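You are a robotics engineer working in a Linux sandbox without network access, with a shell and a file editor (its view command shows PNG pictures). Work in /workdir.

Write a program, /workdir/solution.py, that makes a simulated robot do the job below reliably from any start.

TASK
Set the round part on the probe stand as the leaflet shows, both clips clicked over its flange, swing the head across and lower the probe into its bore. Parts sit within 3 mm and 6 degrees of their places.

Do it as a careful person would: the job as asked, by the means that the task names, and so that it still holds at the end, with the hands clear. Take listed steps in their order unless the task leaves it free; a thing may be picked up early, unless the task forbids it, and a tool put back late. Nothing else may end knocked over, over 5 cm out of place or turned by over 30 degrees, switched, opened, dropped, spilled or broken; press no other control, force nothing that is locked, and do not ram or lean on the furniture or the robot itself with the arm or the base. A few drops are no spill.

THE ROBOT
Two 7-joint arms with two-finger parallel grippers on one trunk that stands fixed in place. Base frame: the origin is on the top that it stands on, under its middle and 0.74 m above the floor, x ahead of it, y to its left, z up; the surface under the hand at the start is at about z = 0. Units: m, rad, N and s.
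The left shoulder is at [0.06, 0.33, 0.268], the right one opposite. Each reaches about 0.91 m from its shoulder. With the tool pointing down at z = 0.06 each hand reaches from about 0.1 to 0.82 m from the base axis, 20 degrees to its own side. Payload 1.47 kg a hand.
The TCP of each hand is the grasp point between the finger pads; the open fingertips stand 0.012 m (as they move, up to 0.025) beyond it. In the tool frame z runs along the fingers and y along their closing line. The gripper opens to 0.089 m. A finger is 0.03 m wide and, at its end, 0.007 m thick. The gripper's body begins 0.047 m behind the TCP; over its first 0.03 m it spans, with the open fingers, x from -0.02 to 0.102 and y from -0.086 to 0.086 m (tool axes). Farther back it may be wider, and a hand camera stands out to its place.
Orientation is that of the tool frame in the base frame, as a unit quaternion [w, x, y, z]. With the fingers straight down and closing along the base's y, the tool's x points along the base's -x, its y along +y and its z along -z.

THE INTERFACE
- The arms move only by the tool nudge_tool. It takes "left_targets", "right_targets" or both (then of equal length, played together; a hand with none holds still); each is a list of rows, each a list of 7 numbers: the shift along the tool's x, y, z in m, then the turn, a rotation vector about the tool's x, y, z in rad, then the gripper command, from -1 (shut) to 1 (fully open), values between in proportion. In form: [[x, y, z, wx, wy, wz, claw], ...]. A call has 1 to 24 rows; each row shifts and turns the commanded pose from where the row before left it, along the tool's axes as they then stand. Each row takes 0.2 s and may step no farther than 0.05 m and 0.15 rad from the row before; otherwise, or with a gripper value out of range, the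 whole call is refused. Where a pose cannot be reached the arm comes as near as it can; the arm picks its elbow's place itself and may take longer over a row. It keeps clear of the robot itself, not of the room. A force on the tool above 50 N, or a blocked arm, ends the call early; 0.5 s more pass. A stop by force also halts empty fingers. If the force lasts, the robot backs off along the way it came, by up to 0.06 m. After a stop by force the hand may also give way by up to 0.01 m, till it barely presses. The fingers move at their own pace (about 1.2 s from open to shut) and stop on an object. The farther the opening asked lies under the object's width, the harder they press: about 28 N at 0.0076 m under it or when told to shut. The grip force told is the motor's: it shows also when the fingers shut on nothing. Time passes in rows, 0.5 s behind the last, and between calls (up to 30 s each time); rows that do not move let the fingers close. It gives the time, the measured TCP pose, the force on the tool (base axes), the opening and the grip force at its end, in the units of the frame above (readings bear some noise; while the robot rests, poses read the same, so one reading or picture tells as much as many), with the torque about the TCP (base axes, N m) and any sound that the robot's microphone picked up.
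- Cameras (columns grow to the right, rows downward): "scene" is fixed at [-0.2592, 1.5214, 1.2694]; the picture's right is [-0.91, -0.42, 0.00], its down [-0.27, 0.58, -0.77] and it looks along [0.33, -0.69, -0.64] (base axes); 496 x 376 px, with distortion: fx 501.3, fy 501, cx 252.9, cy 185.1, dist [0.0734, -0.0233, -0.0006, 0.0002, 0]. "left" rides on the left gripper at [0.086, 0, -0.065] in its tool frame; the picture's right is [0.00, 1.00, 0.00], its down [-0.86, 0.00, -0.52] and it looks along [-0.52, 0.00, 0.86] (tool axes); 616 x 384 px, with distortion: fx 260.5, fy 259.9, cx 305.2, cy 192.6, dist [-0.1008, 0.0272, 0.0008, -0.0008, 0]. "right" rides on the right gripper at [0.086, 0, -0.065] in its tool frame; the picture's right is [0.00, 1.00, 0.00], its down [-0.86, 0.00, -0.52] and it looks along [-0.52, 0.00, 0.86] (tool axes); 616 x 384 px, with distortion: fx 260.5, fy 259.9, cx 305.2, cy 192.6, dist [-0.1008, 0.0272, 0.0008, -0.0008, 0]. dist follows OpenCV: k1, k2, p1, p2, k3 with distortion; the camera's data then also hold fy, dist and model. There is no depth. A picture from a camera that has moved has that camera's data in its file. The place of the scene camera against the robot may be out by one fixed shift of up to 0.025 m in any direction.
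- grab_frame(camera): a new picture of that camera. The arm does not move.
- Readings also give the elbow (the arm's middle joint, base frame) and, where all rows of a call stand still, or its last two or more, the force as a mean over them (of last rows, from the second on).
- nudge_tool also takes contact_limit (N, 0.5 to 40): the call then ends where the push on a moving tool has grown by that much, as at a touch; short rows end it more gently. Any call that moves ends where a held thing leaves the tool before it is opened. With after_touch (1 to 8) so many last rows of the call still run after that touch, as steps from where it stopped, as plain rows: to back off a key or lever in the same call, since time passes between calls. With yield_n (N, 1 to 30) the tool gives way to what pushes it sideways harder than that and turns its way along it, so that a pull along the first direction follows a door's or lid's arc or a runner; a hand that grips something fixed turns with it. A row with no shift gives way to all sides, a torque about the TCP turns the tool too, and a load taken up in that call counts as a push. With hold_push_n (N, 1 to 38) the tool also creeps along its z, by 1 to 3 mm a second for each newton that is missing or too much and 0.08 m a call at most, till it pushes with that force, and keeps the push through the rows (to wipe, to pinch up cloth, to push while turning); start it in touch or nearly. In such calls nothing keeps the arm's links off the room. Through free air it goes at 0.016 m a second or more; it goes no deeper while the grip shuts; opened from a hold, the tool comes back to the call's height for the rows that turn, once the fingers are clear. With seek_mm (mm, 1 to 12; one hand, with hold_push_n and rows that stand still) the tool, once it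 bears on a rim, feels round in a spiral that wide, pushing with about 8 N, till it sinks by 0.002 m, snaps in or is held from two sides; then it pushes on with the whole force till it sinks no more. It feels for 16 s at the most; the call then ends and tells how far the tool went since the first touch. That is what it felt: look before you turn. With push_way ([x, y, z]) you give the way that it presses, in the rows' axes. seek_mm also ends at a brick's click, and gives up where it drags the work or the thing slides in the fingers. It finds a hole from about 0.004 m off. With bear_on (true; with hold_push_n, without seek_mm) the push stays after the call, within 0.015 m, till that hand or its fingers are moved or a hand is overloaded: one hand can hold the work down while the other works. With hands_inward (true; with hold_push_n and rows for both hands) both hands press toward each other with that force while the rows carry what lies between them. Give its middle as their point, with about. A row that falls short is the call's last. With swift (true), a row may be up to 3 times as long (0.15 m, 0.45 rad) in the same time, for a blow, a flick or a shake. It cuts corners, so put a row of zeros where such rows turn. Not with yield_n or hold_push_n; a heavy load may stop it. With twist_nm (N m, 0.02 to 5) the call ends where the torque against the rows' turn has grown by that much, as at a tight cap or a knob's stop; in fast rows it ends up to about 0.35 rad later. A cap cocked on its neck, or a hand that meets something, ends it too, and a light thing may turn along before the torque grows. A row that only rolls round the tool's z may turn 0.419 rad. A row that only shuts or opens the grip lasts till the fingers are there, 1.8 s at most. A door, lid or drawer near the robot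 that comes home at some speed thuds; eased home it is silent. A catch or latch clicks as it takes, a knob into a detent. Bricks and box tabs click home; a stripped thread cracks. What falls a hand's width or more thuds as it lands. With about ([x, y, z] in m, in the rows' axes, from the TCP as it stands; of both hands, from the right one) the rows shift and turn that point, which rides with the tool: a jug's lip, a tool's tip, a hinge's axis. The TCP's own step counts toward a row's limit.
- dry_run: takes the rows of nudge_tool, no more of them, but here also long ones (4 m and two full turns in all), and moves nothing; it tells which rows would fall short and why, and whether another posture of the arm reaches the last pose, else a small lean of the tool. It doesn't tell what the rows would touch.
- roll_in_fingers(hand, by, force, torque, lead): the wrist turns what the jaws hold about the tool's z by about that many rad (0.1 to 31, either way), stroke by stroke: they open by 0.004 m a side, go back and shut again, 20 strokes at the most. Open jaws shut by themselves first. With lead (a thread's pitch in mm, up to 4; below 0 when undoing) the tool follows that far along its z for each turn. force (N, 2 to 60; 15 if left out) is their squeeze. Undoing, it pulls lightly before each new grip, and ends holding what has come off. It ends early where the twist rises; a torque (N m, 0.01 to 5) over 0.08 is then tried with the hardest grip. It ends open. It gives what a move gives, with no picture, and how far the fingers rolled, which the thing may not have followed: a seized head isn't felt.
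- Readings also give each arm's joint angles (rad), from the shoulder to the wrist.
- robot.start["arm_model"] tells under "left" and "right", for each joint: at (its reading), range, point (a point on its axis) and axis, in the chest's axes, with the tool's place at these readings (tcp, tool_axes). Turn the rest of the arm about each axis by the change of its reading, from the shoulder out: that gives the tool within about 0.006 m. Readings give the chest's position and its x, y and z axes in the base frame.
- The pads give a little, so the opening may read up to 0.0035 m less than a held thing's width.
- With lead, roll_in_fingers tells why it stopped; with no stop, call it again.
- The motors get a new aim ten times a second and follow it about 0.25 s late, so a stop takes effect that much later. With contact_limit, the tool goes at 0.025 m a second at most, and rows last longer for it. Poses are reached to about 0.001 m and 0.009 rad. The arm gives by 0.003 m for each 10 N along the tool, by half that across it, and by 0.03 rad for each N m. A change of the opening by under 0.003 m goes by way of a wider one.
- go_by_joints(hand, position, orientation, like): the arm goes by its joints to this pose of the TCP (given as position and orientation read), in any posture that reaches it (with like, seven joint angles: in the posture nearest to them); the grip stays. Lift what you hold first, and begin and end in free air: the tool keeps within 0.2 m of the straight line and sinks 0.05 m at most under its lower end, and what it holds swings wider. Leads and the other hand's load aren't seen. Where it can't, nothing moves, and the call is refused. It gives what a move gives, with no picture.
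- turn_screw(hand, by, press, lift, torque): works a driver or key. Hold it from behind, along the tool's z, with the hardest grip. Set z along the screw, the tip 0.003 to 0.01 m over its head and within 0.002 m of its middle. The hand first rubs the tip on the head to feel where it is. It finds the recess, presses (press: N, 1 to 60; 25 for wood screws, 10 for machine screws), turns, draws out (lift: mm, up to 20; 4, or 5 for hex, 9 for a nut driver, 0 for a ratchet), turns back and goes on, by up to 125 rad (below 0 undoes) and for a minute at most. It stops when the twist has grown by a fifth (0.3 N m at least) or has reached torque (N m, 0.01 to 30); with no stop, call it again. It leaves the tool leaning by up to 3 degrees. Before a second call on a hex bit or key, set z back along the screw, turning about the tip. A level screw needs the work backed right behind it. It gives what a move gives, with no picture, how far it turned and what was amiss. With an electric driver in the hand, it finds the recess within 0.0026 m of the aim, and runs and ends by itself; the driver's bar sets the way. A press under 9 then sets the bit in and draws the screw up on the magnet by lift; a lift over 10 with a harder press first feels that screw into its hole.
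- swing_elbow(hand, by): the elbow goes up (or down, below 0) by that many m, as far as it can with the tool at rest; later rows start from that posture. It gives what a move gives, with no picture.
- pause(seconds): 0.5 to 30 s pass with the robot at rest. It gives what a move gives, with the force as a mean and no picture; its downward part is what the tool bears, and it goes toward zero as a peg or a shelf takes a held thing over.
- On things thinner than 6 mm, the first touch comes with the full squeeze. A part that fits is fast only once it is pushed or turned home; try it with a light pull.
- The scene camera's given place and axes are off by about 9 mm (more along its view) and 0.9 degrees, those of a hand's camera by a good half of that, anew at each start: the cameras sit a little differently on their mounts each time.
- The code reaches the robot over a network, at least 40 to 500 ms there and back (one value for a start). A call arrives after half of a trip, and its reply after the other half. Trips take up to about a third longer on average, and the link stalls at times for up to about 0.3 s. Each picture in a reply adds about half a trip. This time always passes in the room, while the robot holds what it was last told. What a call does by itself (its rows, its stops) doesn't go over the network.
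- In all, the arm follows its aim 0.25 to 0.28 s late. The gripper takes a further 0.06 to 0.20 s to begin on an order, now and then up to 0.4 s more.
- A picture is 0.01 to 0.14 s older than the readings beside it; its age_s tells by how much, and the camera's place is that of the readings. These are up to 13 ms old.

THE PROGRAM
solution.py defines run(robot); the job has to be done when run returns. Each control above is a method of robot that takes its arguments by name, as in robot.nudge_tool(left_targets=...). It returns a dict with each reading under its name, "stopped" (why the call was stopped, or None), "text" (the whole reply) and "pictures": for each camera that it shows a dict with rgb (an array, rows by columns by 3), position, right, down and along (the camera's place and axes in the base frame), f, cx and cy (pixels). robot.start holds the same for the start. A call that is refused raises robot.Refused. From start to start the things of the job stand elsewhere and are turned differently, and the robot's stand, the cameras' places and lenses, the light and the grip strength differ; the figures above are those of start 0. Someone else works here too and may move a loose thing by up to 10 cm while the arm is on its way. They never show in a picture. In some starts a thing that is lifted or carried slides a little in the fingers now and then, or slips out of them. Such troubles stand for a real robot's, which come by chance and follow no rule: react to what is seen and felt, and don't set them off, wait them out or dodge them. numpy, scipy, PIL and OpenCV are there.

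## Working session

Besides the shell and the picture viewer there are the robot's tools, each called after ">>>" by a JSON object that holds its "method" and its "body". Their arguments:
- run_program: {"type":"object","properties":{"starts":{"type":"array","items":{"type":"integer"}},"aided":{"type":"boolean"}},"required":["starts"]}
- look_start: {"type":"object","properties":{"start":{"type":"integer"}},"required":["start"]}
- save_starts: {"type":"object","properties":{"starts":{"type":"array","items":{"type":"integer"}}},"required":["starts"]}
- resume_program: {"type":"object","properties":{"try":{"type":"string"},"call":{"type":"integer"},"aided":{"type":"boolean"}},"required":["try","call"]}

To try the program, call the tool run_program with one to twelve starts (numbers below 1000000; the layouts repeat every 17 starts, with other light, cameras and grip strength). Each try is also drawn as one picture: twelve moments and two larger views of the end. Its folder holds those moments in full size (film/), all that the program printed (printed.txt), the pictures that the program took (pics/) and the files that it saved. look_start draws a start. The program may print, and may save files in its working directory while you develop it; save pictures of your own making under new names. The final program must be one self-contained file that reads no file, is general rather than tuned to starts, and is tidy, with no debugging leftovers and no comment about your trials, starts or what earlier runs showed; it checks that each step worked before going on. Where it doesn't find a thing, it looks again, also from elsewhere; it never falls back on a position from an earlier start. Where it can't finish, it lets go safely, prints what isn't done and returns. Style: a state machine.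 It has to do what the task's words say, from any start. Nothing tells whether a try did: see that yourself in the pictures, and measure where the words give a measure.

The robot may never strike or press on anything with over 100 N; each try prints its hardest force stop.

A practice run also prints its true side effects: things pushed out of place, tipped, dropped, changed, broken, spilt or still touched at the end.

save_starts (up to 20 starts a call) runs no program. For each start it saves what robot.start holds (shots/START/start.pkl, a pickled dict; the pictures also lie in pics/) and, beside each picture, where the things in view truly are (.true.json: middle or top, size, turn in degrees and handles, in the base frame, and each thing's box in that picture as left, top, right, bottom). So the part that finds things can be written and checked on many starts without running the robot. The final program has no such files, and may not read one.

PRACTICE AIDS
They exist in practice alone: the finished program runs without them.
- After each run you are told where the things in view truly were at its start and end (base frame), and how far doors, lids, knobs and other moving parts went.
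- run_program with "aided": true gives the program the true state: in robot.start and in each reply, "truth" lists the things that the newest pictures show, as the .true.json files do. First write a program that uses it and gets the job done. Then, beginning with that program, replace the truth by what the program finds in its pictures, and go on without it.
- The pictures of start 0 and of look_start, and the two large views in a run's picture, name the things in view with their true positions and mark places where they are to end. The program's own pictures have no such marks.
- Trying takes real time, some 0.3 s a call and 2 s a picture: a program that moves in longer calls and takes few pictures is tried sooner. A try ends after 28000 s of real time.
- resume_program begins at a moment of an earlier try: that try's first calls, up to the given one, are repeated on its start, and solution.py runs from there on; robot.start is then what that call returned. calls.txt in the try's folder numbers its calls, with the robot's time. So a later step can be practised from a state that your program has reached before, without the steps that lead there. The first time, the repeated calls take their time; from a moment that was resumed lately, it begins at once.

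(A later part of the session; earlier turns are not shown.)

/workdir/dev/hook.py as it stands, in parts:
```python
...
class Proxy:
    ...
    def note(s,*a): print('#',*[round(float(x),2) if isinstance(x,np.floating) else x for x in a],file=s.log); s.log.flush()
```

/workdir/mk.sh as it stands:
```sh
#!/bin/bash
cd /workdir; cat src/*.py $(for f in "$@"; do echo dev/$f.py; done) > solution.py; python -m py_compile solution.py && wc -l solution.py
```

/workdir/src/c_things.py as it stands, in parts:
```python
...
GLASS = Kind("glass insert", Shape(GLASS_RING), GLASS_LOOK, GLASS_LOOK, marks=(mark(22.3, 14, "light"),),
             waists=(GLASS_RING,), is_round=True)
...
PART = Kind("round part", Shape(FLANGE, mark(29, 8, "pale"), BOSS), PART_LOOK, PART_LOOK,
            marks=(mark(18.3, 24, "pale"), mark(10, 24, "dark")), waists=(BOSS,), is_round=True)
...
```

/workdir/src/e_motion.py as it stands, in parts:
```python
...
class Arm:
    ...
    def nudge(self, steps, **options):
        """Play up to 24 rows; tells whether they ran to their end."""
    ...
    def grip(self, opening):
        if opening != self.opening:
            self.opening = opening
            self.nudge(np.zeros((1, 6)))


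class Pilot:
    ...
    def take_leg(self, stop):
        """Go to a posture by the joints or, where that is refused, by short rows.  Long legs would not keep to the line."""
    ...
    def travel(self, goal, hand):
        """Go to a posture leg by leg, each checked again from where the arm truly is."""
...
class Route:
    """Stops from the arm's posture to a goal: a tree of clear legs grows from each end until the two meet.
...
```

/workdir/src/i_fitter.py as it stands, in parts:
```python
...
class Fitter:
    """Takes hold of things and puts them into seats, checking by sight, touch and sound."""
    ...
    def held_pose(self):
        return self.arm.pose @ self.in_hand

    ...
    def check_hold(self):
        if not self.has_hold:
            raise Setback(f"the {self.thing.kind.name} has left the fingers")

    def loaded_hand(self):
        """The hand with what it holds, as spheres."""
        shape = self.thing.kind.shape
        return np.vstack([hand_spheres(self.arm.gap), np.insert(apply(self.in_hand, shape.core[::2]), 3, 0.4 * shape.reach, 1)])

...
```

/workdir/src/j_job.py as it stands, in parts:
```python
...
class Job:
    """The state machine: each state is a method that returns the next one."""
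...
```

```bash
cd /workdir; for d in runs/0[23]*; do awk -v d=$d '/# plan/{p=$0} /# (centring pin|clip|glass insert|round part) q/{k=$2" "$3} /held thing left/ && !/SETBACK/{print d, k, "|", $1, $3, $0~/go_by/ ? "go":"nudge", substr($0, index($0,"->"), 28)}' $d/log.txt 2>/dev/null; done; cat dev/hook.py; cat dev/trace.py
```

```text
runs/023_start38  | 113 nudge7 nudge -> [293.7 240.5  86.3] F [-0
runs/026_start38  | 413 nudge7 nudge -> [231.2 614.2  83.6] F [0.
runs/026_start39  | 87 go_by_joints go -> [180.  247.7 121.9] F [0.
runs/027_start43  | 53 go_by_joints go -> [264.1 513.8 113.7] F [-0
runs/029_start39  | 312 go_by_joints go -> [400.   14.2 311.5] F [0.
runs/029_start39  | 344 go_by_joints go -> [193.1 127.3 125.9] F [0.
runs/037_start66  | 98 nudge7 nudge -> [187.1 336.4  85.5] F [0.
runs/037_start66  | 227 go_by_joints go -> [145.6 463.   89. ] F [-0
runs/037_start66  | 310 go_by_joints go -> [454.9 686.  311.7] F [-0
runs/037_start66  | 311 go_by_joints go -> [455.  686.  311.6] F [-0
runs/038_start76  | 429 go_by_joints go -> [152.9 533.2 115.7] F [-1
runs/038_start76  | 509 go_by_joints go -> [261.6 477.9 121. ] F [-0
runs/038_start81  | 518 go_by_joints go -> [147.3 603.3  90.6] F [-1


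# ---- development hook
import pickle,time
np.set_printoptions(precision=3,suppress=True,linewidth=190)
DESC=1
def describe(t):
    R=t.pose[:3,:3]; return f"{t.kind.name} q{t.quality:.2f} mid {(t.middle*1e3).round(1)} tilt {np.arccos(R[2,2].clip(-1,1))/DEG:.1f} axis {heading(R[:,2])/DEG:.0f} x {heading(R[:,0])/DEG:.0f}/{np.arcsin(R[2,0].clip(-1,1))/DEG:.0f}"
class Proxy:
    def __init__(s,robot):
        s._r=robot; s.start=robot.start; s.state=robot.start; s.n=0; s.calls=0; s.log=open('log.txt','w'); s.raw=open('raw.pkl','wb'); s.truth=robot.start.get('truth')
    def __getattr__(s,name):
        f=getattr(s._r,name)
        if name=='Refused': return f
        def call(**kw):
            try: r=f(**kw); s.calls+=1
            except s._r.Refused as e: print(s.calls,name,'REFUSED',e,np.round(kw.get('like',0),2),file=s.log); raise
            if name!='grab_frame': pickle.dump((s.calls,name,kw,{k:v for k,v in r.items() if k.startswith('left') or k in('t','text')}),s.raw); s.raw.flush()
            if name=='grab_frame':
                p=dict(r['pictures'][kw['camera']]); p['rgb']=cv2.imencode('.png',p['rgb'][:,:,::-1])[1]; s.truth=r.get('truth')
                pickle.dump(dict(pic=p,state={k:v for k,v in s.state.items() if k not in('pictures','truth')},truth=r.get('truth')),open(f'v{s.n:03d}.pkl','wb')); print(f'{s.calls} PIC v{s.n:03d}',file=s.log); s.n+=1
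            elif 'left_position' in r:
                s.state=r; notes=[l for l in r['text'].split('\n') if l and not re.match(r't:|stops so far|right|chest|left joints|left_(position|orientation|contact_force|torque|finger_gap|gripper_force|joint angles|elbow|mean force)',l)]
                if name=='go_by_joints' and kw['hand']=='left':
                    dq=np.abs(np.array(kw['like'])-r['left_joint angles']).max(); notes.append(np.round(r['left_joint angles'],1))
                    if dq>0.2: notes+=['POSTURE',np.round(kw['like'],1)]
                rows=kw.get('left_targets'); what=name if rows is None else f"nudge{len(rows)} {(np.sum(rows,0)[:3]*1e3).round(1)} c{rows[-1][6]:.2f} "+str({k:(np.round(v,2).tolist()) for k,v in kw.items() if k!='left_targets'} or '')
                print(s.calls,f"t{r['t']}",what,'->',(np.array(r['left_position'])*1e3).round(1),'F',r['left_contact_force'],'gap',round(r['left_finger_gap']*1e3,1),r['left_gripper_force'],*[n.replace('(left hand): the force on the tool changed by as much as was asked; the commanded pose now lies on the row\'s line, as far along as the tool got','touch') if isinstance(n,str) else n for n in notes],file=s.log)
            s.log.flush(); return r
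        return call
    def note(s,*a): print('#',*[round(float(x),2) if isinstance(x,np.floating) else x for x in a],file=s.log); s.log.flush()

KINDS={k.name:k for k in (STAND,HEAD,HOLDER,GLASS,PART,PIN,CLIP)}
MMDEG=np.array([1e3]*3+[1/DEG]*3)
lean=lambda a: round(np.arccos(-a.grip[2,2].clip(-1,1))/DEG)
_see=Fitter.see_load
def _see_load(s,guess):
    out=_see(s,guess); m=shift(s.thing.kind.shape.middle); d=out@m; g=guess@m
    s.lookout.robot.note('load',((d[:3,3]-g[:3,3])*1e3).round(1),(g[:3,:3]@difference(g,d)[3:]/DEG).round(1)); return out
Fitter.see_load=_see_load
_wi=Fitter.work_in
def _work_in(s,seat,hi):
    h=lambda: round((s.held_pose[2,3]-seat.pose[2,3])*1e3,1); h0=h()
    try: _wi(s,seat,hi)
    finally: s.lookout.robot.note('height',h0,'->',h(),'lim',round(hi*1e3,1),'off',((s.arm.pose[:2,3]-s.access.grip[:2,3])*1e3).round(1))
Fitter.work_in=_work_in
class TracedJob(Job):
    def step(s,state):
        r=s.lookout.robot; t0=time.process_time(); name=state.__name__
        if name in('choose','inspect','plan','swing','lower','check','review','search') and s.stand and not s.fitter.thing: s.save(name)
        r.note('STATE',name,'call',r.calls); s.seen=None
        try: nxt=state()
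        except Setback as e: r.note('SETBACK',e); raise
        finally:
            if s.seen and name=='check': r.note('check',s.seat.name,round(s.seen.quality,2),(difference(s.seat.nearest(s.seen.pose),s.seen.pose)*MMDEG).round(1))
            elif s.seen and name!='review': r.note('head',round(s.seen.quality,2),(difference(s.head_pose(0),s.seen.pose)*MMDEG).round(1)[[5,2]],'now',(np.array(s.head_state())*[1/DEG,1e3]).round(1))
            if time.process_time()-t0>15: r.note('cpu',round(time.process_time()-t0))
        if name in('find_stand','search'):
            r.note('cam',(difference(np.eye(4),s.lookout.camera.correction)*1e3).round(1),'stand',(s.stand.pose[:3,3]*1e3).round(1))
            for t in s.world.things[4:]:
                if name=='find_stand' or t in s.loose(s.seat.kind): r.note('   ',describe(t))
        if name in('inspect',): r.note('   ',describe(s.target))
        if name=='inspect_holder': r.note('   ',*map(describe,s.loose(HOLDER)))
        if name=='plan' and nxt==s.pick: t=s.transfer; r.note('plan',t.goal.name,(t.goal.pose[:2,3]*1e3).round(),round(t.cost,1),'lean',lean(t.pick),lean(t.put),'width',round(t.pick.width*1e3,1),'lift',(t.pick.lift*1e3).round(),'at',(inverse(t.pick.hold)[:3,3]*1e3).round(1))
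        return nxt
    def save(s,name):
        c=s.lookout.camera; T=s.world.things; ix=lambda t:T.index(t) if t in T else None
        pickle.dump(dict(state=name,cam=(c.correction,c.gains,c.table_green),things=[(t.kind.name,t.pose,t.quality,t.troubles) for t in T[2:]],heights=s.world.clutter.heights.astype(np.float32),
            seats=[ix(x.thing) for x in s.seats],target=ix(s.target),joints=s.arm.joints,opening=s.arm.opening,start=s.start),open(f's{s.lookout.robot.calls:03d}.pkl','wb'))
    def restore(s,d):
        c=s.lookout.camera; c.correction,c.gains,c.table_green=d['cam']; T=s.world.things
        T+=[Thing(KINDS[n],p,q,k) for n,p,q,k in d['things']]; s.world.clutter.heights=d['heights']; s.world.clutter.rebuild()
        s.stand,s.head=T[2:4]; s.seats=leaflet(s.stand.pose)
        for x,k in zip(s.seats,d['seats']): x.thing=T[k] if k else None
        s.target=T[d['target']] if d['target'] else None; s.seat=next((x for x in s.seats if not x.thing),None); s.arm.opening=d['opening']
        return getattr(s,d['state'])
def begin(robot,resume=None):
    d=None
    if isinstance(resume,list):
        resume=min(resume,key=lambda r:np.abs(pickle.load(open(f'/workdir/runs/{r[0]}/s{r[1]:03d}.pkl','rb'))['joints']-robot.start['left_joint angles']).max())
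    if resume:
        d=pickle.load(open(f'/workdir/runs/{resume[0]}/s{resume[1]:03d}.pkl','rb'))
        robot.start={**d['start'],**{k:v for k,v in robot.start.items() if k!='pictures'}}
    p=Proxy(robot); job=TracedJob(p)
    job.start={k:v for k,v in robot.start.items() if k!='pictures'}; job.start['pictures']={'left':{**robot.start['pictures']['left'],'rgb':np.zeros(robot.start['pictures']['left']['rgb'].shape[:2]+(0,),np.uint8)}}
    if d: p.calls=resume[1]
    return job,(job.restore(d) if d else None)
RESUME=None
def run(robot):
    t0=time.time(); job,state=begin(robot,RESUME); job.run(state); print('real',round(time.time()-t0),'cpu',round(time.process_time()),'seated',sum(x.thing is not None for x in job.seats))
```

```bash
cd /workdir; cat src/f_vision.py
```

```text
# ---------------------------------------------------------------- seeing

class Camera:
    """A hand camera: its lens, how it truly sits on its mount, and how the table looks to it."""

    def __init__(self, data):
        self.focal, self.centre = np.array([data["f"], data["fy"]]), np.array([data["cx"], data["cy"]])
        self.distortion = np.array(data["dist"])
        self.size = np.array(data["rgb"].shape[1::-1])
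        self.correction = np.eye(4)
        self.gains, self.table_green = np.ones(3), 0.055
        coarse = np.indices(self.size // 4).T * 4 + 1.5
        flat = cv2.undistortPoints(((coarse - self.centre) / self.focal).reshape(-1, 1, 2), np.eye(3), self.distortion)
        rays = np.dstack([flat.reshape(coarse.shape), np.ones(coarse.shape[:2])])
        self.rays = rays / length(rays)[..., None]

    def project(self, points):
        """Pixels of points in the camera's own axes."""
        depth = np.maximum(points[..., 2], 1e-3)
        x, y = (points[..., 0] / depth).clip(-3, 3), (points[..., 1] / depth).clip(-3, 3)
        k1, k2, p1, p2, k3 = self.distortion
        square = x * x + y * y
        scale = np.where(points[..., 2] > 1e-3, 1 + square * (k1 + square * (k2 + square * k3)), 1e3)
        bent = [x * scale + 2 * p1 * x * y + p2 * (square + 2 * x * x),
                y * scale + 2 * p2 * x * y + p1 * (square + 2 * y * y)]
        return np.stack(bent, -1) * self.focal + self.centre

    def learn_table(self, pictures):
        """Take the greenest of the common colours for the table, and balance the colours on it."""
        rgb = np.vstack([cv2.GaussianBlur(p.rgb, (0, 0), 1.5)[::3, ::3].reshape(-1, 3) for p in pictures])
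        red, green, blue = np.log(rgb[(rgb.min(1) > 40) & (rgb.max(1) < 245)]).T
        tint = np.stack([green - (red + blue) / 2, red - blue], 1)
        counts, greens, warmths = np.histogram2d(*tint.T, (np.arange(-0.2, 0.3, 0.004), np.arange(-0.6, 0.6, 0.008)))
        counts = ndimage.gaussian_filter(counts, 2)
        peaks = np.argwhere((counts == ndimage.maximum_filter(counts, 7)) & (counts > 0.25 * counts.max()))
        peak = np.array([greens[peaks[-1, 0]], warmths[peaks[-1, 1]]])
        greenness, warmth = np.median(tint[(np.abs(tint - peak) < (0.02, 0.05)).all(1)], 0)
        self.gains = np.exp([-warmth / 2, -greenness, warmth / 2]).astype(np.float32)
        self.table_green = float(np.clip(greenness - np.median(tint[tint[:, 0] < greenness - 0.03, 0]), 0.04, 0.08))


class Picture:
    """A picture with the camera's place; what the robot's own spheres cover counts as unseen."""

    def __init__(self, camera, data, blockers):
        self.camera, self.rgb = camera, data["rgb"].astype(np.float32)
        self.stated = shift(data["position"])
        self.stated[:3, :3] = Rotation.from_matrix(np.stack([data["right"], data["down"], data["along"]], 1)).as_matrix()
        centres = apply(inverse(self.pose), blockers[:, :3])
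        tangents = np.sqrt(np.maximum(np.square(centres).sum(1) - np.square(blockers[:, 3] + 2 * MM), 1e-6))
        self.open = ~(camera.rays @ centres.T > tangents).any(2)
        self.open[[0, -1]] = self.open[:, [0, -1]] = False

    @property
    def pose(self):
        return self.stated @ self.camera.correction

    @property
    def eye(self):
        return self.pose[:3, 3]

    def project(self, points):
        return self.camera.project(apply(inverse(self.pose), points))

    def shows(self, pixels):
        column, row = np.moveaxis((pixels.clip(0, self.camera.size - 1) / 4).astype(int), -1, 0)
        return self.open[row, column]

    @cached_property
    def channels(self):
        """Brightness (1 on the table), greenness (0 on grey things, 1 on the table), warmth and redness."""
        rgb = cv2.GaussianBlur(self.rgb, (0, 0), 0.6) * self.camera.gains
        red, green, blue = np.moveaxis(rgb, -1, 0)
        bright = (red + green + blue) / 3 + 3
        greenness = cv2.GaussianBlur(green - (red + blue) / 2, (0, 0), 1.0) / self.camera.table_green + bright
        is_table = (np.abs(greenness / bright - 1) < 0.4) & (np.abs(red - blue) < 0.06 * bright) & (bright > 50)
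        level = np.percentile(bright[is_table], 60) if is_table.mean() > 0.02 else np.float32(125)
        return bright / level, greenness / level, ((red + green) / 2 - blue) / level, (red - green) / level

    @cached_property
    def colours(self):
        """For each colour, how surely each pixel shows it (0 to 1)."""
        bright, green, warm, red = self.channels
        green, warm, red = green / bright, warm / (bright + 0.1), red / (bright + 0.1)
        plain = ramp(np.abs(warm), 0.3, 0.15)
        dark_line = ramp(bright / cv2.morphologyEx(bright, cv2.MORPH_CLOSE, np.ones((7, 7))), 0.88, 0.74)
        table = (ramp(green, 0.3, 0.7) * ramp(np.abs(warm), 0.2, 0.1) * ramp(bright, 0.3, 0.45) * ramp(bright, 1.6, 1.4)
                 * (1 - dark_line))
        grey = plain * ramp(green, 0.8, 0.4)
        dark, pale = ramp(bright, 0.95, 0.65) * (1 - table) * plain, grey * ramp(bright, 0.6, 1.0)
        maps = {"table": table, "other": 1 - table, "dark": dark, "light": ramp(bright, 0.4, 0.8),
                "pale": pale, "dull": 1 - pale, "slate": grey * ramp(warm, 0.02, -0.03) * ramp(bright, 0.4, 0.6),
                "glass": ramp(green, 0.4, 1.2) * plain,
                "pit": ramp(bright / cv2.medianBlur(cv2.blur(bright, (15, 15)), 3), 0.95, 0.6),
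                "brass": ramp(warm, 0.12, 0.5) * ramp(red - 0.7 * warm, 0.12, 0),
                "red": ramp(red, 0.12, 0.55) * ramp(red - warm, -0.1, 0.1)}
        shown = np.kron(self.open, np.ones((4, 4), bool))
        return {name: np.where(shown, image, 0.3).astype(np.float16) for name, image in maps.items()}

    def colour_at(self, colour, points):
        pixels = (self.project(points) + 0.5).clip(0, self.camera.size - 1).astype(int)
        return self.colours[colour][pixels[..., 1], pixels[..., 0]].astype(np.float32)

    @cached_property
    def contrasts(self):
        """For each colour, an image that drops at the edge of a patch of that colour."""
        bright, green, warm, red = self.channels
        return {"brass": warm, "red": red, "steel": -0.4 * green, "pale": bright - 0.3 * green,
                "light": bright, "dark": -bright}

    def outline(self, kind, pose):
        """Points along the thing's silhouette and marks: colour, points in its frame, pixels, outward normals, size."""
        pieces = [piece for piece in kind.shape.pieces if piece.colour]
        marks = [m for m in kind.marks if apply(inverse(pose), self.eye)[2] > m.heights[0]]
        hulls = []
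        for piece in pieces + marks:
            pixels = self.project(apply(pose, piece.vertices))
            order = cv2.convexHull(pixels.astype(np.float32), returnPoints=False).ravel()
            sides = np.roll(pixels[order], -1, 0) - pixels[order]
            hulls.append((piece, order, pixels[order], sides[:, ::-1] * [1, -1] / (length(sides)[:, None] + 1e-9)))
        for index, (piece, order, corners, normals) in enumerate(hulls):
            run = np.concatenate([[0], np.cumsum(length(np.roll(corners, -1, 0) - corners))])
            if not 8 < run[-1] < 3000:
                continue
            where = np.interp(np.linspace(0, run[-1], int(np.clip(run[-1] / 2.5, 12, 70)), endpoint=False),
                              run, np.arange(len(run)))
            side, part = where.astype(int), (where % 1)[:, None]
            points = piece.vertices[order[side]] * (1 - part) + piece.vertices[np.roll(order, -1)[side]] * part
            pixels = self.project(apply(pose, points))
            keep = self.shows(pixels)
            for other, _, other_corners, other_normals in hulls[:len(pieces) * (index < len(pieces))]:
                if other is not piece:
                    beyond = (pixels + 1.5 * normals[side])[:, None] - other_corners
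                    keep &= (beyond * other_normals).sum(-1).max(1) > 0.5
            if keep.any():
                yield piece.colour, points[keep], pixels[keep], normals[side][keep], run[-1] / np.pi

    def edges(self, kind, pose, reach):
        """Outline points, their normals, the pixels where edges show within reach, and whether one does."""
        offsets = np.arange(-reach - 1.25, reach + 1.3, 0.5)
        found = [(np.zeros((0, 3)), np.zeros((0, 2)), np.zeros((0, 2)), np.zeros(0, bool))]
        for colour, points, pixels, normals, size in self.outline(kind, pose):
            if reach > 3 and size < 2 * reach:
                continue
            across = (pixels[:, None] + offsets[:, None] * normals[:, None]).astype(np.float32)
            profile = cv2.remap(self.contrasts[colour], across, None, cv2.INTER_CUBIC)
            drop, at = profile[:, :-3] - profile[:, 3:], offsets[:-3] + 0.75
            best = (drop / (1 + 0.5 * (at / reach) ** 2))[:, 1:-1].argmax(1) + 1
            before, top, after = (drop[np.arange(len(drop)), best + k] for k in (-1, 0, 1))
            bend = np.minimum(before + after - 2 * top, -1e-6)
            offset = at[best] + 0.25 * ((before - after) / bend).clip(-2, 2)
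            found.append((points, normals, pixels + offset[:, None] * normals, (top > 0.045) & (np.abs(offset) < reach)))
        return [np.concatenate(column) for column in zip(*found)]

    def support(self, kind, pose, within=1.0):
        """The share of the thing's outline along which the picture shows an edge."""
        points, normals, seen, shown = self.edges(kind, pose, 2.5)
        off = ((self.project(apply(pose, points)) - seen) * normals).sum(1)
        return (shown / (1 + (off / within) ** 4)).sum() / max(len(points), 25)


def likeness(samples, poses, pictures):
    """How well the colours fit (0 to 1), for each picture and pose."""
    return np.array([np.mean([picture.colour_at(colour, apply(poses, points)).mean(-1)
                              for colour, points in samples.items()], 0) for picture in pictures])


def agreed_likeness(samples, poses, pictures):
    """The likeness mainly in the three pictures that fit best, as the others may have something in the way.

    Bare table seen where the thing's main colour should be counts against it in any picture.
    """
    scores = likeness(samples, poses, pictures)
    bare = likeness({"table": next(iter(samples.values()))}, poses, pictures)
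    return 0.8 * np.sort(scores, 0)[-3:].mean(0) + 0.2 * scores.mean(0) - 0.4 * bare.max(0)


def looseness(kind):
    """How far a first guess of a pose may be off, along and about each of the thing's axes."""
    leans = bool(kind.waists)
    return np.array([1, 1, 1, leans, leans, not kind.is_round]) * np.repeat([4 * MM, 8 * DEG], 3)


def fit(kind, pose, pictures, reaches=(3, 2, 1.5), play=None, calibrate=False, tethered=False):
    """Move a pose until its outline lies on the pictures' edges; the camera's mount may be fitted along.

    Each of the six rows of play is one way, and how far, the pose may be off.  A tethered fit stays near the given
    pose, and lets all edges be a little out alike: shading does that, and one picture would take it for distance.
    """
    camera = pictures[0].camera
    play = block_diag(np.diag(looseness(kind)) if play is None else play,
                      np.diag(np.repeat([4 * MM, 0.5 * DEG], 3) * calibrate))
    about, trials = shift(0, 0, kind.anchor), np.vstack([np.zeros(12), play * 0.01])
    gone, tether, swell = np.zeros(13), 10 * tethered, 0.7 * tethered
    for reach in reaches:
        rows = []
        for picture in pictures:
            points, normals, seen, shown = picture.edges(kind, pose, reach)
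            views = inverse(picture.pose @ motion(trials[:, 6:])) @ pose @ about @ motion(trials[:, :6]) @ inverse(about)
            rows.append(((camera.project(apply(views, points[shown])) - seen[shown]) * normals[shown]).sum(-1))
        off = np.hstack(rows)
        slopes = np.vstack([(off[1:] - off[0]) / 0.01, np.full(off.shape[1], swell)])
        off, step = off[0] + swell * gone[12], np.zeros(13)
        for scale in reach * np.array([1, 0.7, 0.5, 0.35, 0.3, 0.3]):
            weighted = slopes / (1 + ((off + step @ slopes) / scale) ** 2)
            step = -np.linalg.solve(weighted @ slopes.T + (2 + tether) * np.eye(13), weighted @ off + tether * gone)
        gone += step
        pose = pose @ about @ motion(step[:12] @ play[:, :6]) @ inverse(about)
        camera.correction = camera.correction @ motion(step[:12] @ play[:, 6:])
    return pose


def calibrated(pose, near, far):
    """The stand's pose on the table, fitted together with the camera's mount."""
    pose, play = shift(0, 0, -pose[2, 3]) @ pose, np.diag(looseness(STAND) * [1, 1, 0, 0, 0, 1])
    pose = fit(STAND, pose, near, (14, 8), play, calibrate=True)
    views = near + [picture for picture in far if likeness(STAND.samples, pose[None], [picture]) > 0.6]
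    return fit(STAND, pose, views, (5, 3, 2, 1.5, 1.5), play, calibrate=True)


def settled(kind, pose, pictures):
    """A pose that is about on the table is set right onto it, squarely if it is nearly so, and fitted there."""
    axis = pose[:3, 2] * (UP if pose[2, 2] > np.cos(8 * DEG) else 1 - UP if kind.is_round and abs(pose[2, 2]) < 0.15 else 1)
    middle = apply(pose, kind.shape.middle)
    square = shift(middle) @ motion([0, 0, 0, *np.cross(pose[:3, 2], axis / length(axis))]) @ shift(-middle) @ pose
    gap = apply(square, kind.shape.vertices)[:, 2].min()
    if abs(gap) > 4 * MM:
        return pose
    x, y, z = square[:3, :3]
    play = block_diag(np.array([x, y, 0 * z]) * 3 * MM, np.array([0 * x, 0 * y, z]) * 4 * DEG)
    return fit(kind, shift(0, 0, -gap) @ square, pictures, (2, 1.5), play)


def rated(kind, pose, pictures):
    """The thing that fits the pictures near a pose; its quality tells how well, in three of them if there are many."""
    scores = likeness(kind.samples, pose[None], pictures)[:, 0]
    views = [pictures[k] for k in np.argsort(-scores)[:4] if scores[k] > max(0.55, 0.75 * scores.max())]
    if len(views) < 2:
        return Thing(kind, pose, 0.0)
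    pose = fit(kind, pose, views)
    support = np.sort([view.support(kind, pose) for view in views] + [0] * (len(pictures) > 4))[-3:].mean()
    return Thing(kind, settled(kind, pose, views), support * agreed_likeness(kind.samples, pose[None], pictures)[0])


def is_gone(thing, pictures):
    """Whether a picture shows bare table where the thing should be."""
    return likeness({"table": next(iter(thing.kind.samples.values()))}, thing.pose[None], pictures).max() > 0.8


def attitudes(kind, anyhow):
    """Poses over the origin that cover how a thing may lie: a peg's anchor at any height, anything else flat.

    A flat thing that has fallen may also lean, and may have come to rest on the holder or the stand.
    """
    if kind.anchor:
        return shift(np.arange(0.007, 0.08, 0.005)[:, None] * UP)
    if not anyhow:
        return np.eye(4)[None]
    poses = np.array([turn(2, way) @ turn(1, lean * DEG) for lean, count in ((0, 1), (16, 6), (33, 10), (55, 14), (90, 16))
                      for way in np.arange(count) * 2 * np.pi / count]) @ shift(-kind.shape.middle)
    floors = apply(poses, kind.shape.vertices)[..., 2].min(1)
    return np.concatenate([shift((level - floors)[:, None] * UP) @ poses for level in (0, 0.01, 0.02, 0.036, 0.05)])


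def likely_poses(kind, pictures, centre, radius, anyhow):
    """Rough poses within a circle at which the pictures hint at a thing of this kind, the likeliest first."""
    pace = 6 * MM if anyhow else np.clip(kind.shape.reach / 12, 3 * MM, 9 * MM)
    spots = lattice(*[np.arange(-radius, radius, pace) / MM] * 2, [0])
    spots, poses = spots[length(spots) < radius] + centre * [1, 1, 0], []
    colour, points = next(iter(kind.hint.items()))
    for attitude in attitudes(kind, anyhow):
        glimpses = likeness({colour: apply(attitude, points[::7])}, shift(spots), pictures)
        poses.append(shift(spots[np.sort(glimpses, 0)[-2:].mean(0) > 0.35]) @ attitude)
    scores = np.concatenate([agreed_likeness(kind.hint, some, pictures) for some in poses])
    poses = np.concatenate(poses)[np.argsort(-scores)[:(scores > 0.35).sum()]]
    while len(poses):
        yield poses[0]
        poses = poses[length(poses[:, :3, 3] - poses[0, :3, 3]) > 0.45 * kind.shape.reach]


def guesses(kind, rough, pictures, anyhow):
    """A few different poses near a rough one whose colours fit well."""
    random, is_free = np.random.default_rng(0), bool(kind.anchor) or anyhow
    count = 4000 if kind.anchor else 40 if kind.is_round else 6000
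    poses = shift(random.normal(size=(count, 3)) * (0.13 if kind.anchor else 0.09) * kind.shape.reach * [1, 1, is_free]) @ rough
    if kind.anchor:
        poses[:, :3, :3] = Rotation.random(count, random).as_matrix()
    else:
        poses = poses @ turn(2, random.uniform(-np.pi, np.pi, count))
    about = shift(0, 0, kind.anchor)
    corners = kind.shape.vertices[::4]

    def merit(anchored):
        own = anchored.reshape(-1, 4, 4) @ inverse(about)
        sunk = ramp(apply(own, corners)[..., 2].min(1), -2 * MM, -12 * MM)
        return (agreed_likeness(kind.samples, own, pictures) - sunk).reshape(anchored.shape[:-2])

    poses = poses[np.argsort(-merit(poses))]
    directions = np.round(1.5 * poses[:, :3, 2 if kind.anchor else 0])
    poses = poses[np.unique(directions, axis=0, return_index=True)[1]]
    play = looseness(kind) * (np.array([0.6, 0.6, 0.6, 2, 2, 2]) if is_free else np.array([1, 1, 0, 0, 0, 1]))
    for scale in np.geomspace(1, 0.15, 10):
        steps = random.normal(size=(len(poses), 30, 6)) * play * scale * (np.arange(30) > 0)[:, None]
        tried = poses[:, None] @ motion(steps)
        merits = merit(tried)
        best = np.argsort(-merits.max(1))[:max(int(0.75 * len(poses)), 10)]
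        poses = tried[best, merits[best].argmax(1)]
    if kind.anchor and kind.is_round:
        poses = np.stack([poses, poses @ turn(0, np.pi) @ shift(0, 0, 5 * MM)], 1).reshape(-1, 4, 4)
    axes, chosen = slice(2, 3) if kind.is_round else slice(0, 3), []
    for pose in poses:
        if all(np.abs(pose[:3, axes] - other[:3, axes]).max() > (0.12 if anyhow else 0.5) for other in chosen):
            chosen.append(pose)
    return [pose @ inverse(about) for pose in chosen[:4]]


def find(kind, pictures, centre, radius, known=(), anyhow=False):
    """The things of a kind within a circle, the one that fits the pictures best first; some poses may be known."""
    roughs = itertools.islice(likely_poses(kind, pictures, centre, radius, anyhow), 3 * kind.count + 3 + 8 * anyhow)
    poses = [*known, *(pose for rough in roughs for pose in guesses(kind, rough, pictures, anyhow))]
    things = []
    for thing in sorted((rated(kind, pose, pictures) for pose in poses), key=lambda t: -t.quality):
        if thing.quality > 0.25 and not any(thing.overlaps(other) for other in things):
            things.append(thing)
    return things


def find_head(column, pictures):
    """The head as it stands on the column: swung by some angle and let down by some way."""
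    poses = (column @ turn(2, np.arange(-4, 97, 2) * DEG)[:, None] @ shift(np.arange(0, -56, -5)[:, None] * MM * UP))
    poses = poses.reshape(-1, 4, 4)
    play = np.diag([0, 0, 6 * MM, 0, 0, 3 * DEG])
    pose = fit(HEAD, poses[likeness(HEAD.samples, poses, pictures).mean(0).argmax()], pictures, (10, 6, 3, 2), play)
    return Thing(HEAD, pose, np.mean([picture.support(HEAD, pose, within=2.5) for picture in pictures]))
```

```bash
cd /workdir; cat > dev/drop.py <<'EOF'

# ---- dev: let flat things fall, to exercise the recovery
DROPS={GLASS.name:['mid','seat'],PART.name:['mid','seat','seat']}
_carry=Fitter.carry
def _dropping_carry(s,seat,access):
    todo=DROPS.get(s.thing.kind.name)
    if not todo: return _carry(s,seat,access)
    rng=np.random.default_rng(int(abs(s.arm.joints).sum()*1e4)); how=todo.pop(0)
    if how=='seat': s.pilot.travel(access.joints,s.loaded_hand()); v=0.006
    else:
        r=Route(s.pilot,access.joints,s.loaded_hand()); st=[s.arm.joints]+r.stops; k=rng.integers(len(st)-1); f=rng.uniform(.2,.8)
        for q in st[1:k+1]+[st[k]*(1-f)+st[k+1]*f]: s.pilot.take_leg(q)
        v=0.012
    a=rng.uniform(0,6.28); w=s.arm.aim[:3,:3].T@np.array([np.cos(a)*v,np.sin(a)*v,0.002])
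    s.lookout.robot.note('DROP',s.thing.kind.name,how,(s.held_pose[:3,3]*1e3).round())
    s.arm.opening=s.width+0.012; s.arm.nudge([[*w,0,0,0]]*3); s.arm.nudge([[0]*6]*3); s.arm.grip(0)
    JOB[0].setbacks=0
    s.check_hold()
    return _carry(s,seat,access)
Fitter.carry=_dropping_carry
JOB=[None]
_choose=Job.choose
def choose(s):
    JOB[0]=s
    if s.seats[4].thing: return None
    return _choose(s)
Job.choose=choose
EOF
cat dev/trace.py; ./mk.sh hook trace drop
```

```text
KINDS={k.name:k for k in (STAND,HEAD,HOLDER,GLASS,PART,PIN,CLIP)}
MMDEG=np.array([1e3]*3+[1/DEG]*3)
lean=lambda a: round(np.arccos(-a.grip[2,2].clip(-1,1))/DEG)
_see=Fitter.see_load
def _see_load(s,guess):
    out=_see(s,guess); m=shift(s.thing.kind.shape.middle); d=out@m; g=guess@m
    s.lookout.robot.note('load',((d[:3,3]-g[:3,3])*1e3).round(1),(g[:3,:3]@difference(g,d)[3:]/DEG).round(1)); return out
Fitter.see_load=_see_load
_wi=Fitter.work_in
def _work_in(s,seat,hi):
    h=lambda: round((s.held_pose[2,3]-seat.pose[2,3])*1e3,1); h0=h()
    try: _wi(s,seat,hi)
    finally: s.lookout.robot.note('height',h0,'->',h(),'lim',round(hi*1e3,1),'off',((s.arm.pose[:2,3]-s.access.grip[:2,3])*1e3).round(1))
Fitter.work_in=_work_in
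class TracedJob(Job):
    def step(s,state):
        r=s.lookout.robot; t0=time.process_time(); name=state.__name__
        if name in('choose','inspect','plan','swing','lower','check','review','search') and s.stand and not s.fitter.thing: s.save(name)
        r.note('STATE',name,'call',r.calls); s.seen=None
        try: nxt=state()
        except Setback as e: r.note('SETBACK',e); raise
        finally:
            if s.seen and name=='check': r.note('check',s.seat.name,round(s.seen.quality,2),(difference(s.seat.nearest(s.seen.pose),s.seen.pose)*MMDEG).round(1))
            elif s.seen and name!='review': r.note('head',round(s.seen.quality,2),(difference(s.head_pose(0),s.seen.pose)*MMDEG).round(1)[[5,2]],'now',(np.array(s.head_state())*[1/DEG,1e3]).round(1))
            if time.process_time()-t0>15: r.note('cpu',round(time.process_time()-t0))
        if name in('find_stand','search'):
            r.note('cam',(difference(np.eye(4),s.lookout.camera.correction)*1e3).round(1),'stand',(s.stand.pose[:3,3]*1e3).round(1))
            for t in s.world.things[4:]:
                if name=='find_stand' or t in s.loose(s.seat.kind): r.note('   ',describe(t))
        if name in('inspect',): r.note('   ',describe(s.target))
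        if name=='inspect_holder': r.note('   ',*map(describe,s.loose(HOLDER)))
        if name=='plan' and nxt==s.pick: t=s.transfer; r.note('plan',t.goal.name,(t.goal.pose[:2,3]*1e3).round(),round(t.cost,1),'lean',lean(t.pick),lean(t.put),'width',round(t.pick.width*1e3,1),'lift',(t.pick.lift*1e3).round(),'at',(inverse(t.pick.hold)[:3,3]*1e3).round(1))
        return nxt
    def save(s,name):
        c=s.lookout.camera; T=s.world.things; ix=lambda t:T.index(t) if t in T else None
        pickle.dump(dict(state=name,cam=(c.correction,c.gains,c.table_green),things=[(t.kind.name,t.pose,t.quality,t.troubles) for t in T[2:]],heights=s.world.clutter.heights.astype(np.float32),
            seats=[ix(x.thing) for x in s.seats],target=ix(s.target),joints=s.arm.joints,opening=s.arm.opening,start=s.start),open(f's{s.lookout.robot.calls:03d}.pkl','wb'))
    def restore(s,d):
        c=s.lookout.camera; c.correction,c.gains,c.table_green=d['cam']; T=s.world.things
        T+=[Thing(KINDS[n],p,q,k) for n,p,q,k in d['things']]; s.world.clutter.heights=d['heights']; s.world.clutter.rebuild()
        s.stand,s.head=T[2:4]; s.seats=leaflet(s.stand.pose)
        for x,k in zip(s.seats,d['seats']): x.thing=T[k] if k else None
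        s.target=T[d['target']] if d['target'] else None; s.seat=next((x for x in s.seats if not x.thing),None); s.arm.opening=d['opening']
        return getattr(s,d['state'])
def begin(robot,resume=None):
    d=None
    if isinstance(resume,list):
        resume=min(resume,key=lambda r:np.abs(pickle.load(open(f'/workdir/runs/{r[0]}/s{r[1]:03d}.pkl','rb'))['joints']-robot.start['left_joint angles']).max())
    if resume:
        d=pickle.load(open(f'/workdir/runs/{resume[0]}/s{resume[1]:03d}.pkl','rb'))
        robot.start={**d['start'],**{k:v for k,v in robot.start.items() if k!='pictures'}}
    p=Proxy(robot); job=TracedJob(p)
    job.start={k:v for k,v in robot.start.items() if k!='pictures'}; job.start['pictures']={'left':{**robot.start['pictures']['left'],'rgb':np.zeros(robot.start['pictures']['left']['rgb'].shape[:2]+(0,),np.uint8)}}
    if d: p.calls=resume[1]
    return job,(job.restore(d) if d else None)
RESUME=None
def run(robot):
    t0=time.time(); job,state=begin(robot,RESUME); job.run(state); print('real',round(time.time()-t0),'cpu',round(time.process_time()),'seated',sum(x.thing is not None for x in job.seats))
2231 solution.py
```

>>> {"method": "run_program", "body": {"starts": [54,58,62,67], "aided": true}}

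```text
start 54: the program ran to its end; ended at 780 s after 418 calls; force stops 0; side effects: none; picture: runs/039_start54/film.png
truly, at the start (base frame, m): glass insert middle [0.204, 0.534, 0.007], turned -24.0 degrees; round part middle [0.109, 0.432, 0.012], turned -171.0 degrees; centring pin middle [0.175, 0.312, 0.019], turned -8.0 degrees; centring pin middle [0.386, 0.234, 0.019], turned -78.0 degrees; centring pin middle [0.312, 0.126, 0.019], turned -60.0 degrees; stage clip middle [0.175, 0.244, 0.007], turned 59.0 degrees; stage clip middle [0.139, 0.165, 0.007], turned 51.0 degrees; blue mandrel middle [0.058, 0.704, 0.025], turned 90.0 degrees; blue mandrel middle [0.112, 0.704, 0.025], turned 90.0 degrees; blue mandrel middle [0.058, 0.65, 0.025], turned 90.0 degrees; carrying knob middle [-0.01, 0.718, 0.02], turned 90.0 degrees; datum ball middle [0.166, 0.704, 0.031], turned 90.0 degrees; blue mandrel middle [0.112, 0.65, 0.025], turned 90.0 degrees; carrying knob middle [-0.01, 0.78, 0.02], turned 90.0 degrees; datum ball middle [0.166, 0.65, 0.031], turned 90.0 degrees; mandrel holder middle [0.139, 0.677, 0.01], turned -90.0 degrees
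truly, at the end (base frame, m): glass insert middle [0.265, 0.418, 0.042], turned 43.0 degrees; round part middle [0.264, 0.419, 0.061], turned -158.0 degrees; centring pin middle [0.239, 0.443, 0.047], turned 119.0 degrees; centring pin middle [0.3, 0.418, 0.047], turned -160.0 degrees; centring pin middle [0.238, 0.393, 0.047], turned 155.0 degrees; stage clip middle [0.175, 0.244, 0.007], turned 59.0 degrees; stage clip middle [0.139, 0.165, 0.007], turned 51.0 degrees; small probe head middle [0.37, 0.5, 0.2], slid to 0.0 (shut 0.0, open 0.05); swivel column middle [0.386, 0.418, 0.118], turned to 0.0 degrees (shut 0.0, open 90.0); pin holder middle [0.269, 0.24, 0.01], turned -90.0 degrees; leaflet middle [0.606, 0.362, 0.133], turned -94.0 degrees; blue mandrel middle [0.112, 0.65, 0.025], turned 90.0 degrees; mandrel holder middle [0.139, 0.677, 0.01], turned -90.0 degrees; blue mandrel middle [0.058, 0.65, 0.025], turned 90.0 degrees; blue mandrel middle [0.112, 0.704, 0.025], turned 90.0 degrees; blue mandrel middle [0.058, 0.704, 0.025], turned 90.0 degrees
truly, parts that move: small probe head slides from 0 (shut) to 50 (open) mm: 0 at the start, 0 to 0 on the way, 0 at the end; swivel column turns from 0 (shut) to 90 (open) degrees: 0 at the start, 0 to 0 on the way, 0 at the end
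setback: the glass insert has left the fingers
setback: the glass insert has left the fingers
setback: the round part has left the fingers
setback: the round part has left the fingers
not done: setting the left clip, setting the right clip, swinging the head across and lowering the probe
real 991 cpu 110 seated 5

start 58: the program ran to its end; ended at 907 s after 552 calls; force stops 0; side effects: none; picture: runs/039_start58/film.png
truly, at the start (base frame, m): glass insert middle [0.11, 0.639, 0.007], turned 137.0 degrees; round part middle [0.358, 0.684, 0.012], turned -108.0 degrees; centring pin middle [0.147, 0.54, 0.019], turned -163.0 degrees; centring pin middle [0.259, 0.383, 0.019], turned -41.0 degrees; centring pin middle [0.189, 0.395, 0.019], turned -2.0 degrees; stage clip middle [0.074, 0.556, 0.007], turned 39.0 degrees; stage clip middle [0.274, 0.266, 0.007], turned -178.0 degrees; blue mandrel middle [0.058, 0.75, 0.025], turned 90.0 degrees; blue mandrel middle [0.112, 0.75, 0.025], turned 90.0 degrees; blue mandrel middle [0.058, 0.804, 0.025], turned 90.0 degrees; datum ball middle [0.166, 0.75, 0.031], turned 90.0 degrees; blue mandrel middle [0.112, 0.804, 0.025], turned 90.0 degrees; datum ball middle [0.166, 0.804, 0.031], turned 90.0 degrees; carrying knob middle [-0.01, 0.818, 0.02], turned 90.0 degrees; mandrel holder middle [0.139, 0.777, 0.01], turned -90.0 degrees; datum ball middle [0.22, 0.804, 0.031], turned 90.0 degrees
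truly, at the end (base frame, m): glass insert middle [0.264, 0.518, 0.042], turned -35.0 degrees; round part middle [0.412, 0.448, 0.015], turned 63.0 degrees; centring pin middle [0.239, 0.492, 0.047], turned 138.0 degrees; centring pin middle [0.238, 0.543, 0.047], turned -156.0 degrees; centring pin middle [0.299, 0.518, 0.047], turned 153.0 degrees; stage clip middle [0.062, 0.555, 0.007], turned 51.0 degrees; stage clip middle [0.274, 0.266, 0.007], turned -178.0 degrees; swivel column middle [0.386, 0.518, 0.118], turned to 40.7 degrees (shut 0.0, open 90.0); leaflet middle [0.576, 0.366, 0.133], turned -87.0 degrees; small probe head middle [0.321, 0.57, 0.2], slid to 0.0 (shut 0.0, open 0.05); pin holder middle [0.345, 0.284, 0.01], turned -94.0 degrees; clear window ring middle [0.436, 0.071, 0.004], turned 90.0 degrees; blue bezel middle [0.276, 0.088, 0.004], turned -90.0 degrees; datum ball middle [0.166, 0.75, 0.031], turned 90.0 degrees; datum ball middle [0.22, 0.804, 0.031], turned 90.0 degrees; blue mandrel middle [0.112, 0.75, 0.025], turned 90.0 degrees
truly, parts that move: small probe head slides from 0 (shut) to 50 (open) mm: 0 at the start, 0 to 0 on the way, 0 at the end; swivel column turns from 0 (shut) to 90 (open) degrees: 0 at the start, 0 to 40.7 on the way, 40.7 at the end
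setback: the glass insert has left the fingers
setback: the glass insert has left the fingers
setback: the round part has left the fingers
setback: the fingers cannot get at the round part
setback: the fingers cannot get at the round part
setback: the fingers cannot get at the round part
setback: the fingers cannot get at the round part
setback: the fingers cannot get at the round part
setback: the fingers cannot get at the round part
setback: the fingers cannot get at the round part
setback: the fingers cannot get at the round part
setback: the fingers cannot get at the round part
not done: setting the round part, setting the left clip, setting the right clip, swinging the head across and lowering the probe
real 1251 cpu 231 seated 4

start 62: the program ran to its end; ended at 672 s after 396 calls; force stops 0; side effects: none; picture: runs/039_start62/film.png
truly, at the start (base frame, m): glass insert middle [0.148, 0.66, 0.007], turned 18.0 degrees; round part middle [0.347, 0.694, 0.012], turned 96.0 degrees; centring pin middle [0.381, 0.381, 0.019], turned 86.0 degrees; centring pin middle [0.173, 0.583, 0.019], turned -131.0 degrees; centring pin middle [0.124, 0.575, 0.019], turned -129.0 degrees; stage clip middle [0.247, 0.618, 0.007], turned 30.0 degrees; stage clip middle [0.232, 0.192, 0.007], turned 66.0 degrees; clear window ring middle [0.436, 0.071, 0.004], turned 90.0 degrees; blue mandrel middle [0.058, 0.75, 0.025], turned 90.0 degrees; blue mandrel middle [0.112, 0.75, 0.025], turned 90.0 degrees; blue mandrel middle [0.058, 0.804, 0.025], turned 90.0 degrees; datum ball middle [0.166, 0.75, 0.031], turned 90.0 degrees; blue mandrel middle [0.112, 0.804, 0.025], turned 90.0 degrees; blue bezel middle [0.276, 0.088, 0.004], turned -90.0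 degrees; datum ball middle [0.166, 0.804, 0.031], turned 90.0 degrees; carrying knob middle [-0.01, 0.818, 0.02], turned 90.0 degrees
truly, at the end (base frame, m): glass insert middle [0.264, 0.518, 0.042], turned -165.0 degrees; round part middle [0.264, 0.518, 0.061], turned 38.0 degrees; centring pin middle [0.239, 0.493, 0.047], turned -3.0 degrees; centring pin middle [0.239, 0.543, 0.047], turned -153.0 degrees; centring pin middle [0.3, 0.518, 0.047], turned 48.0 degrees; stage clip middle [0.247, 0.618, 0.007], turned 30.0 degrees; stage clip middle [0.232, 0.192, 0.007], turned 66.0 degrees; swivel column middle [0.386, 0.518, 0.118], turned to 0.0 degrees (shut 0.0, open 90.0); small probe head middle [0.37, 0.6, 0.2], slid to 0.0 (shut 0.0, open 0.05); pin holder middle [0.269, 0.34, 0.01], turned -90.0 degrees; datum ball middle [0.166, 0.75, 0.031], turned 90.0 degrees; leaflet middle [0.557, 0.431, 0.133], turned -92.0 degrees; blue mandrel middle [0.112, 0.75, 0.025], turned 90.0 degrees; datum ball middle [0.22, 0.804, 0.031], turned 90.0 degrees; mandrel holder middle [0.139, 0.777, 0.01], turned -90.0 degrees; datum ball middle [0.166, 0.804, 0.031], turned 90.0 degrees
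truly, parts that move: small probe head slides from 0 (shut) to 50 (open) mm: 0 at the start, 0 to 0 on the way, 0 at the end; swivel column turns from 0 (shut) to 90 (open) degrees: 0 at the start, 0 to 0 on the way, 0 at the end
setback: the glass insert has left the fingers
setback: the glass insert has left the fingers
setback: the round part has left the fingers
setback: the round part has left the fingers
not done: setting the left clip, setting the right clip, swinging the head across and lowering the probe
real 928 cpu 121 seated 5

start 67: the program ran to its end; ended at 665 s after 414 calls; force stops 0; side effects: none; picture: runs/039_start67/film.png
truly, at the start (base frame, m): glass insert middle [0.117, 0.551, 0.007], turned 21.0 degrees; round part middle [0.089, 0.443, 0.012], turned -172.0 degrees; centring pin middle [0.057, 0.227, 0.019], turned 154.0 degrees; centring pin middle [0.157, 0.272, 0.019], turned -171.0 degrees; centring pin middle [0.295, 0.153, 0.019], turned 86.0 degrees; stage clip middle [0.397, 0.31, 0.007], turned -157.0 degrees; stage clip middle [0.242, 0.132, 0.007], turned -110.0 degrees; clear window ring middle [0.436, -0.029, 0.004], turned 90.0 degrees; blue mandrel middle [0.058, 0.704, 0.025], turned 90.0 degrees; blue mandrel middle [0.112, 0.704, 0.025], turned 90.0 degrees; blue mandrel middle [0.058, 0.65, 0.025], turned 90.0 degrees; datum ball middle [0.166, 0.704, 0.031], turned 90.0 degrees; carrying knob middle [-0.01, 0.718, 0.02], turned 90.0 degrees; blue mandrel middle [0.112, 0.65, 0.025], turned 90.0 degrees; carrying knob middle [-0.01, 0.78, 0.02], turned 90.0 degrees; datum ball middle [0.166, 0.65, 0.031], turned 90.0 degrees
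truly, at the end (base frame, m): glass insert middle [0.264, 0.418, 0.042], turned 3.0 degrees; round part middle [0.265, 0.42, 0.061], turned -155.0 degrees; centring pin middle [0.238, 0.443, 0.047], turned -164.0 degrees; centring pin middle [0.3, 0.418, 0.047], turned 5.0 degrees; centring pin middle [0.239, 0.393, 0.047], turned 42.0 degrees; stage clip middle [0.397, 0.31, 0.007], turned -157.0 degrees; stage clip middle [0.242, 0.132, 0.007], turned -110.0 degrees; swivel column middle [0.386, 0.418, 0.118], turned to 0.0 degrees (shut 0.0, open 90.0); small probe head middle [0.37, 0.5, 0.2], slid to 0.0 (shut 0.0, open 0.05); pin holder middle [0.269, 0.24, 0.01], turned -90.0 degrees; datum ball middle [0.166, 0.65, 0.031], turned 90.0 degrees; blue mandrel middle [0.112, 0.65, 0.025], turned 90.0 degrees; mandrel holder middle [0.139, 0.677, 0.01], turned -90.0 degrees; datum ball middle [0.166, 0.704, 0.031], turned 90.0 degrees; blue mandrel middle [0.058, 0.65, 0.025], turned 90.0 degrees; blue mandrel middle [0.112, 0.704, 0.025], turned 90.0 degrees
truly, parts that move: small probe head slides from 0 (shut) to 50 (open) mm: 0 at the start, 0 to 0 on the way, 0 at the end; swivel column turns from 0 (shut) to 90 (open) degrees: 0 at the start, 0 to 0 on the way, 0 at the end
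setback: the glass insert has left the fingers
setback: the glass insert has left the fingers
setback: the round part has left the fingers
setback: the round part has left the fingers
not done: setting the left clip, setting the right clip, swinging the head across and lowering the probe
real 928 cpu 115 seated 5
```

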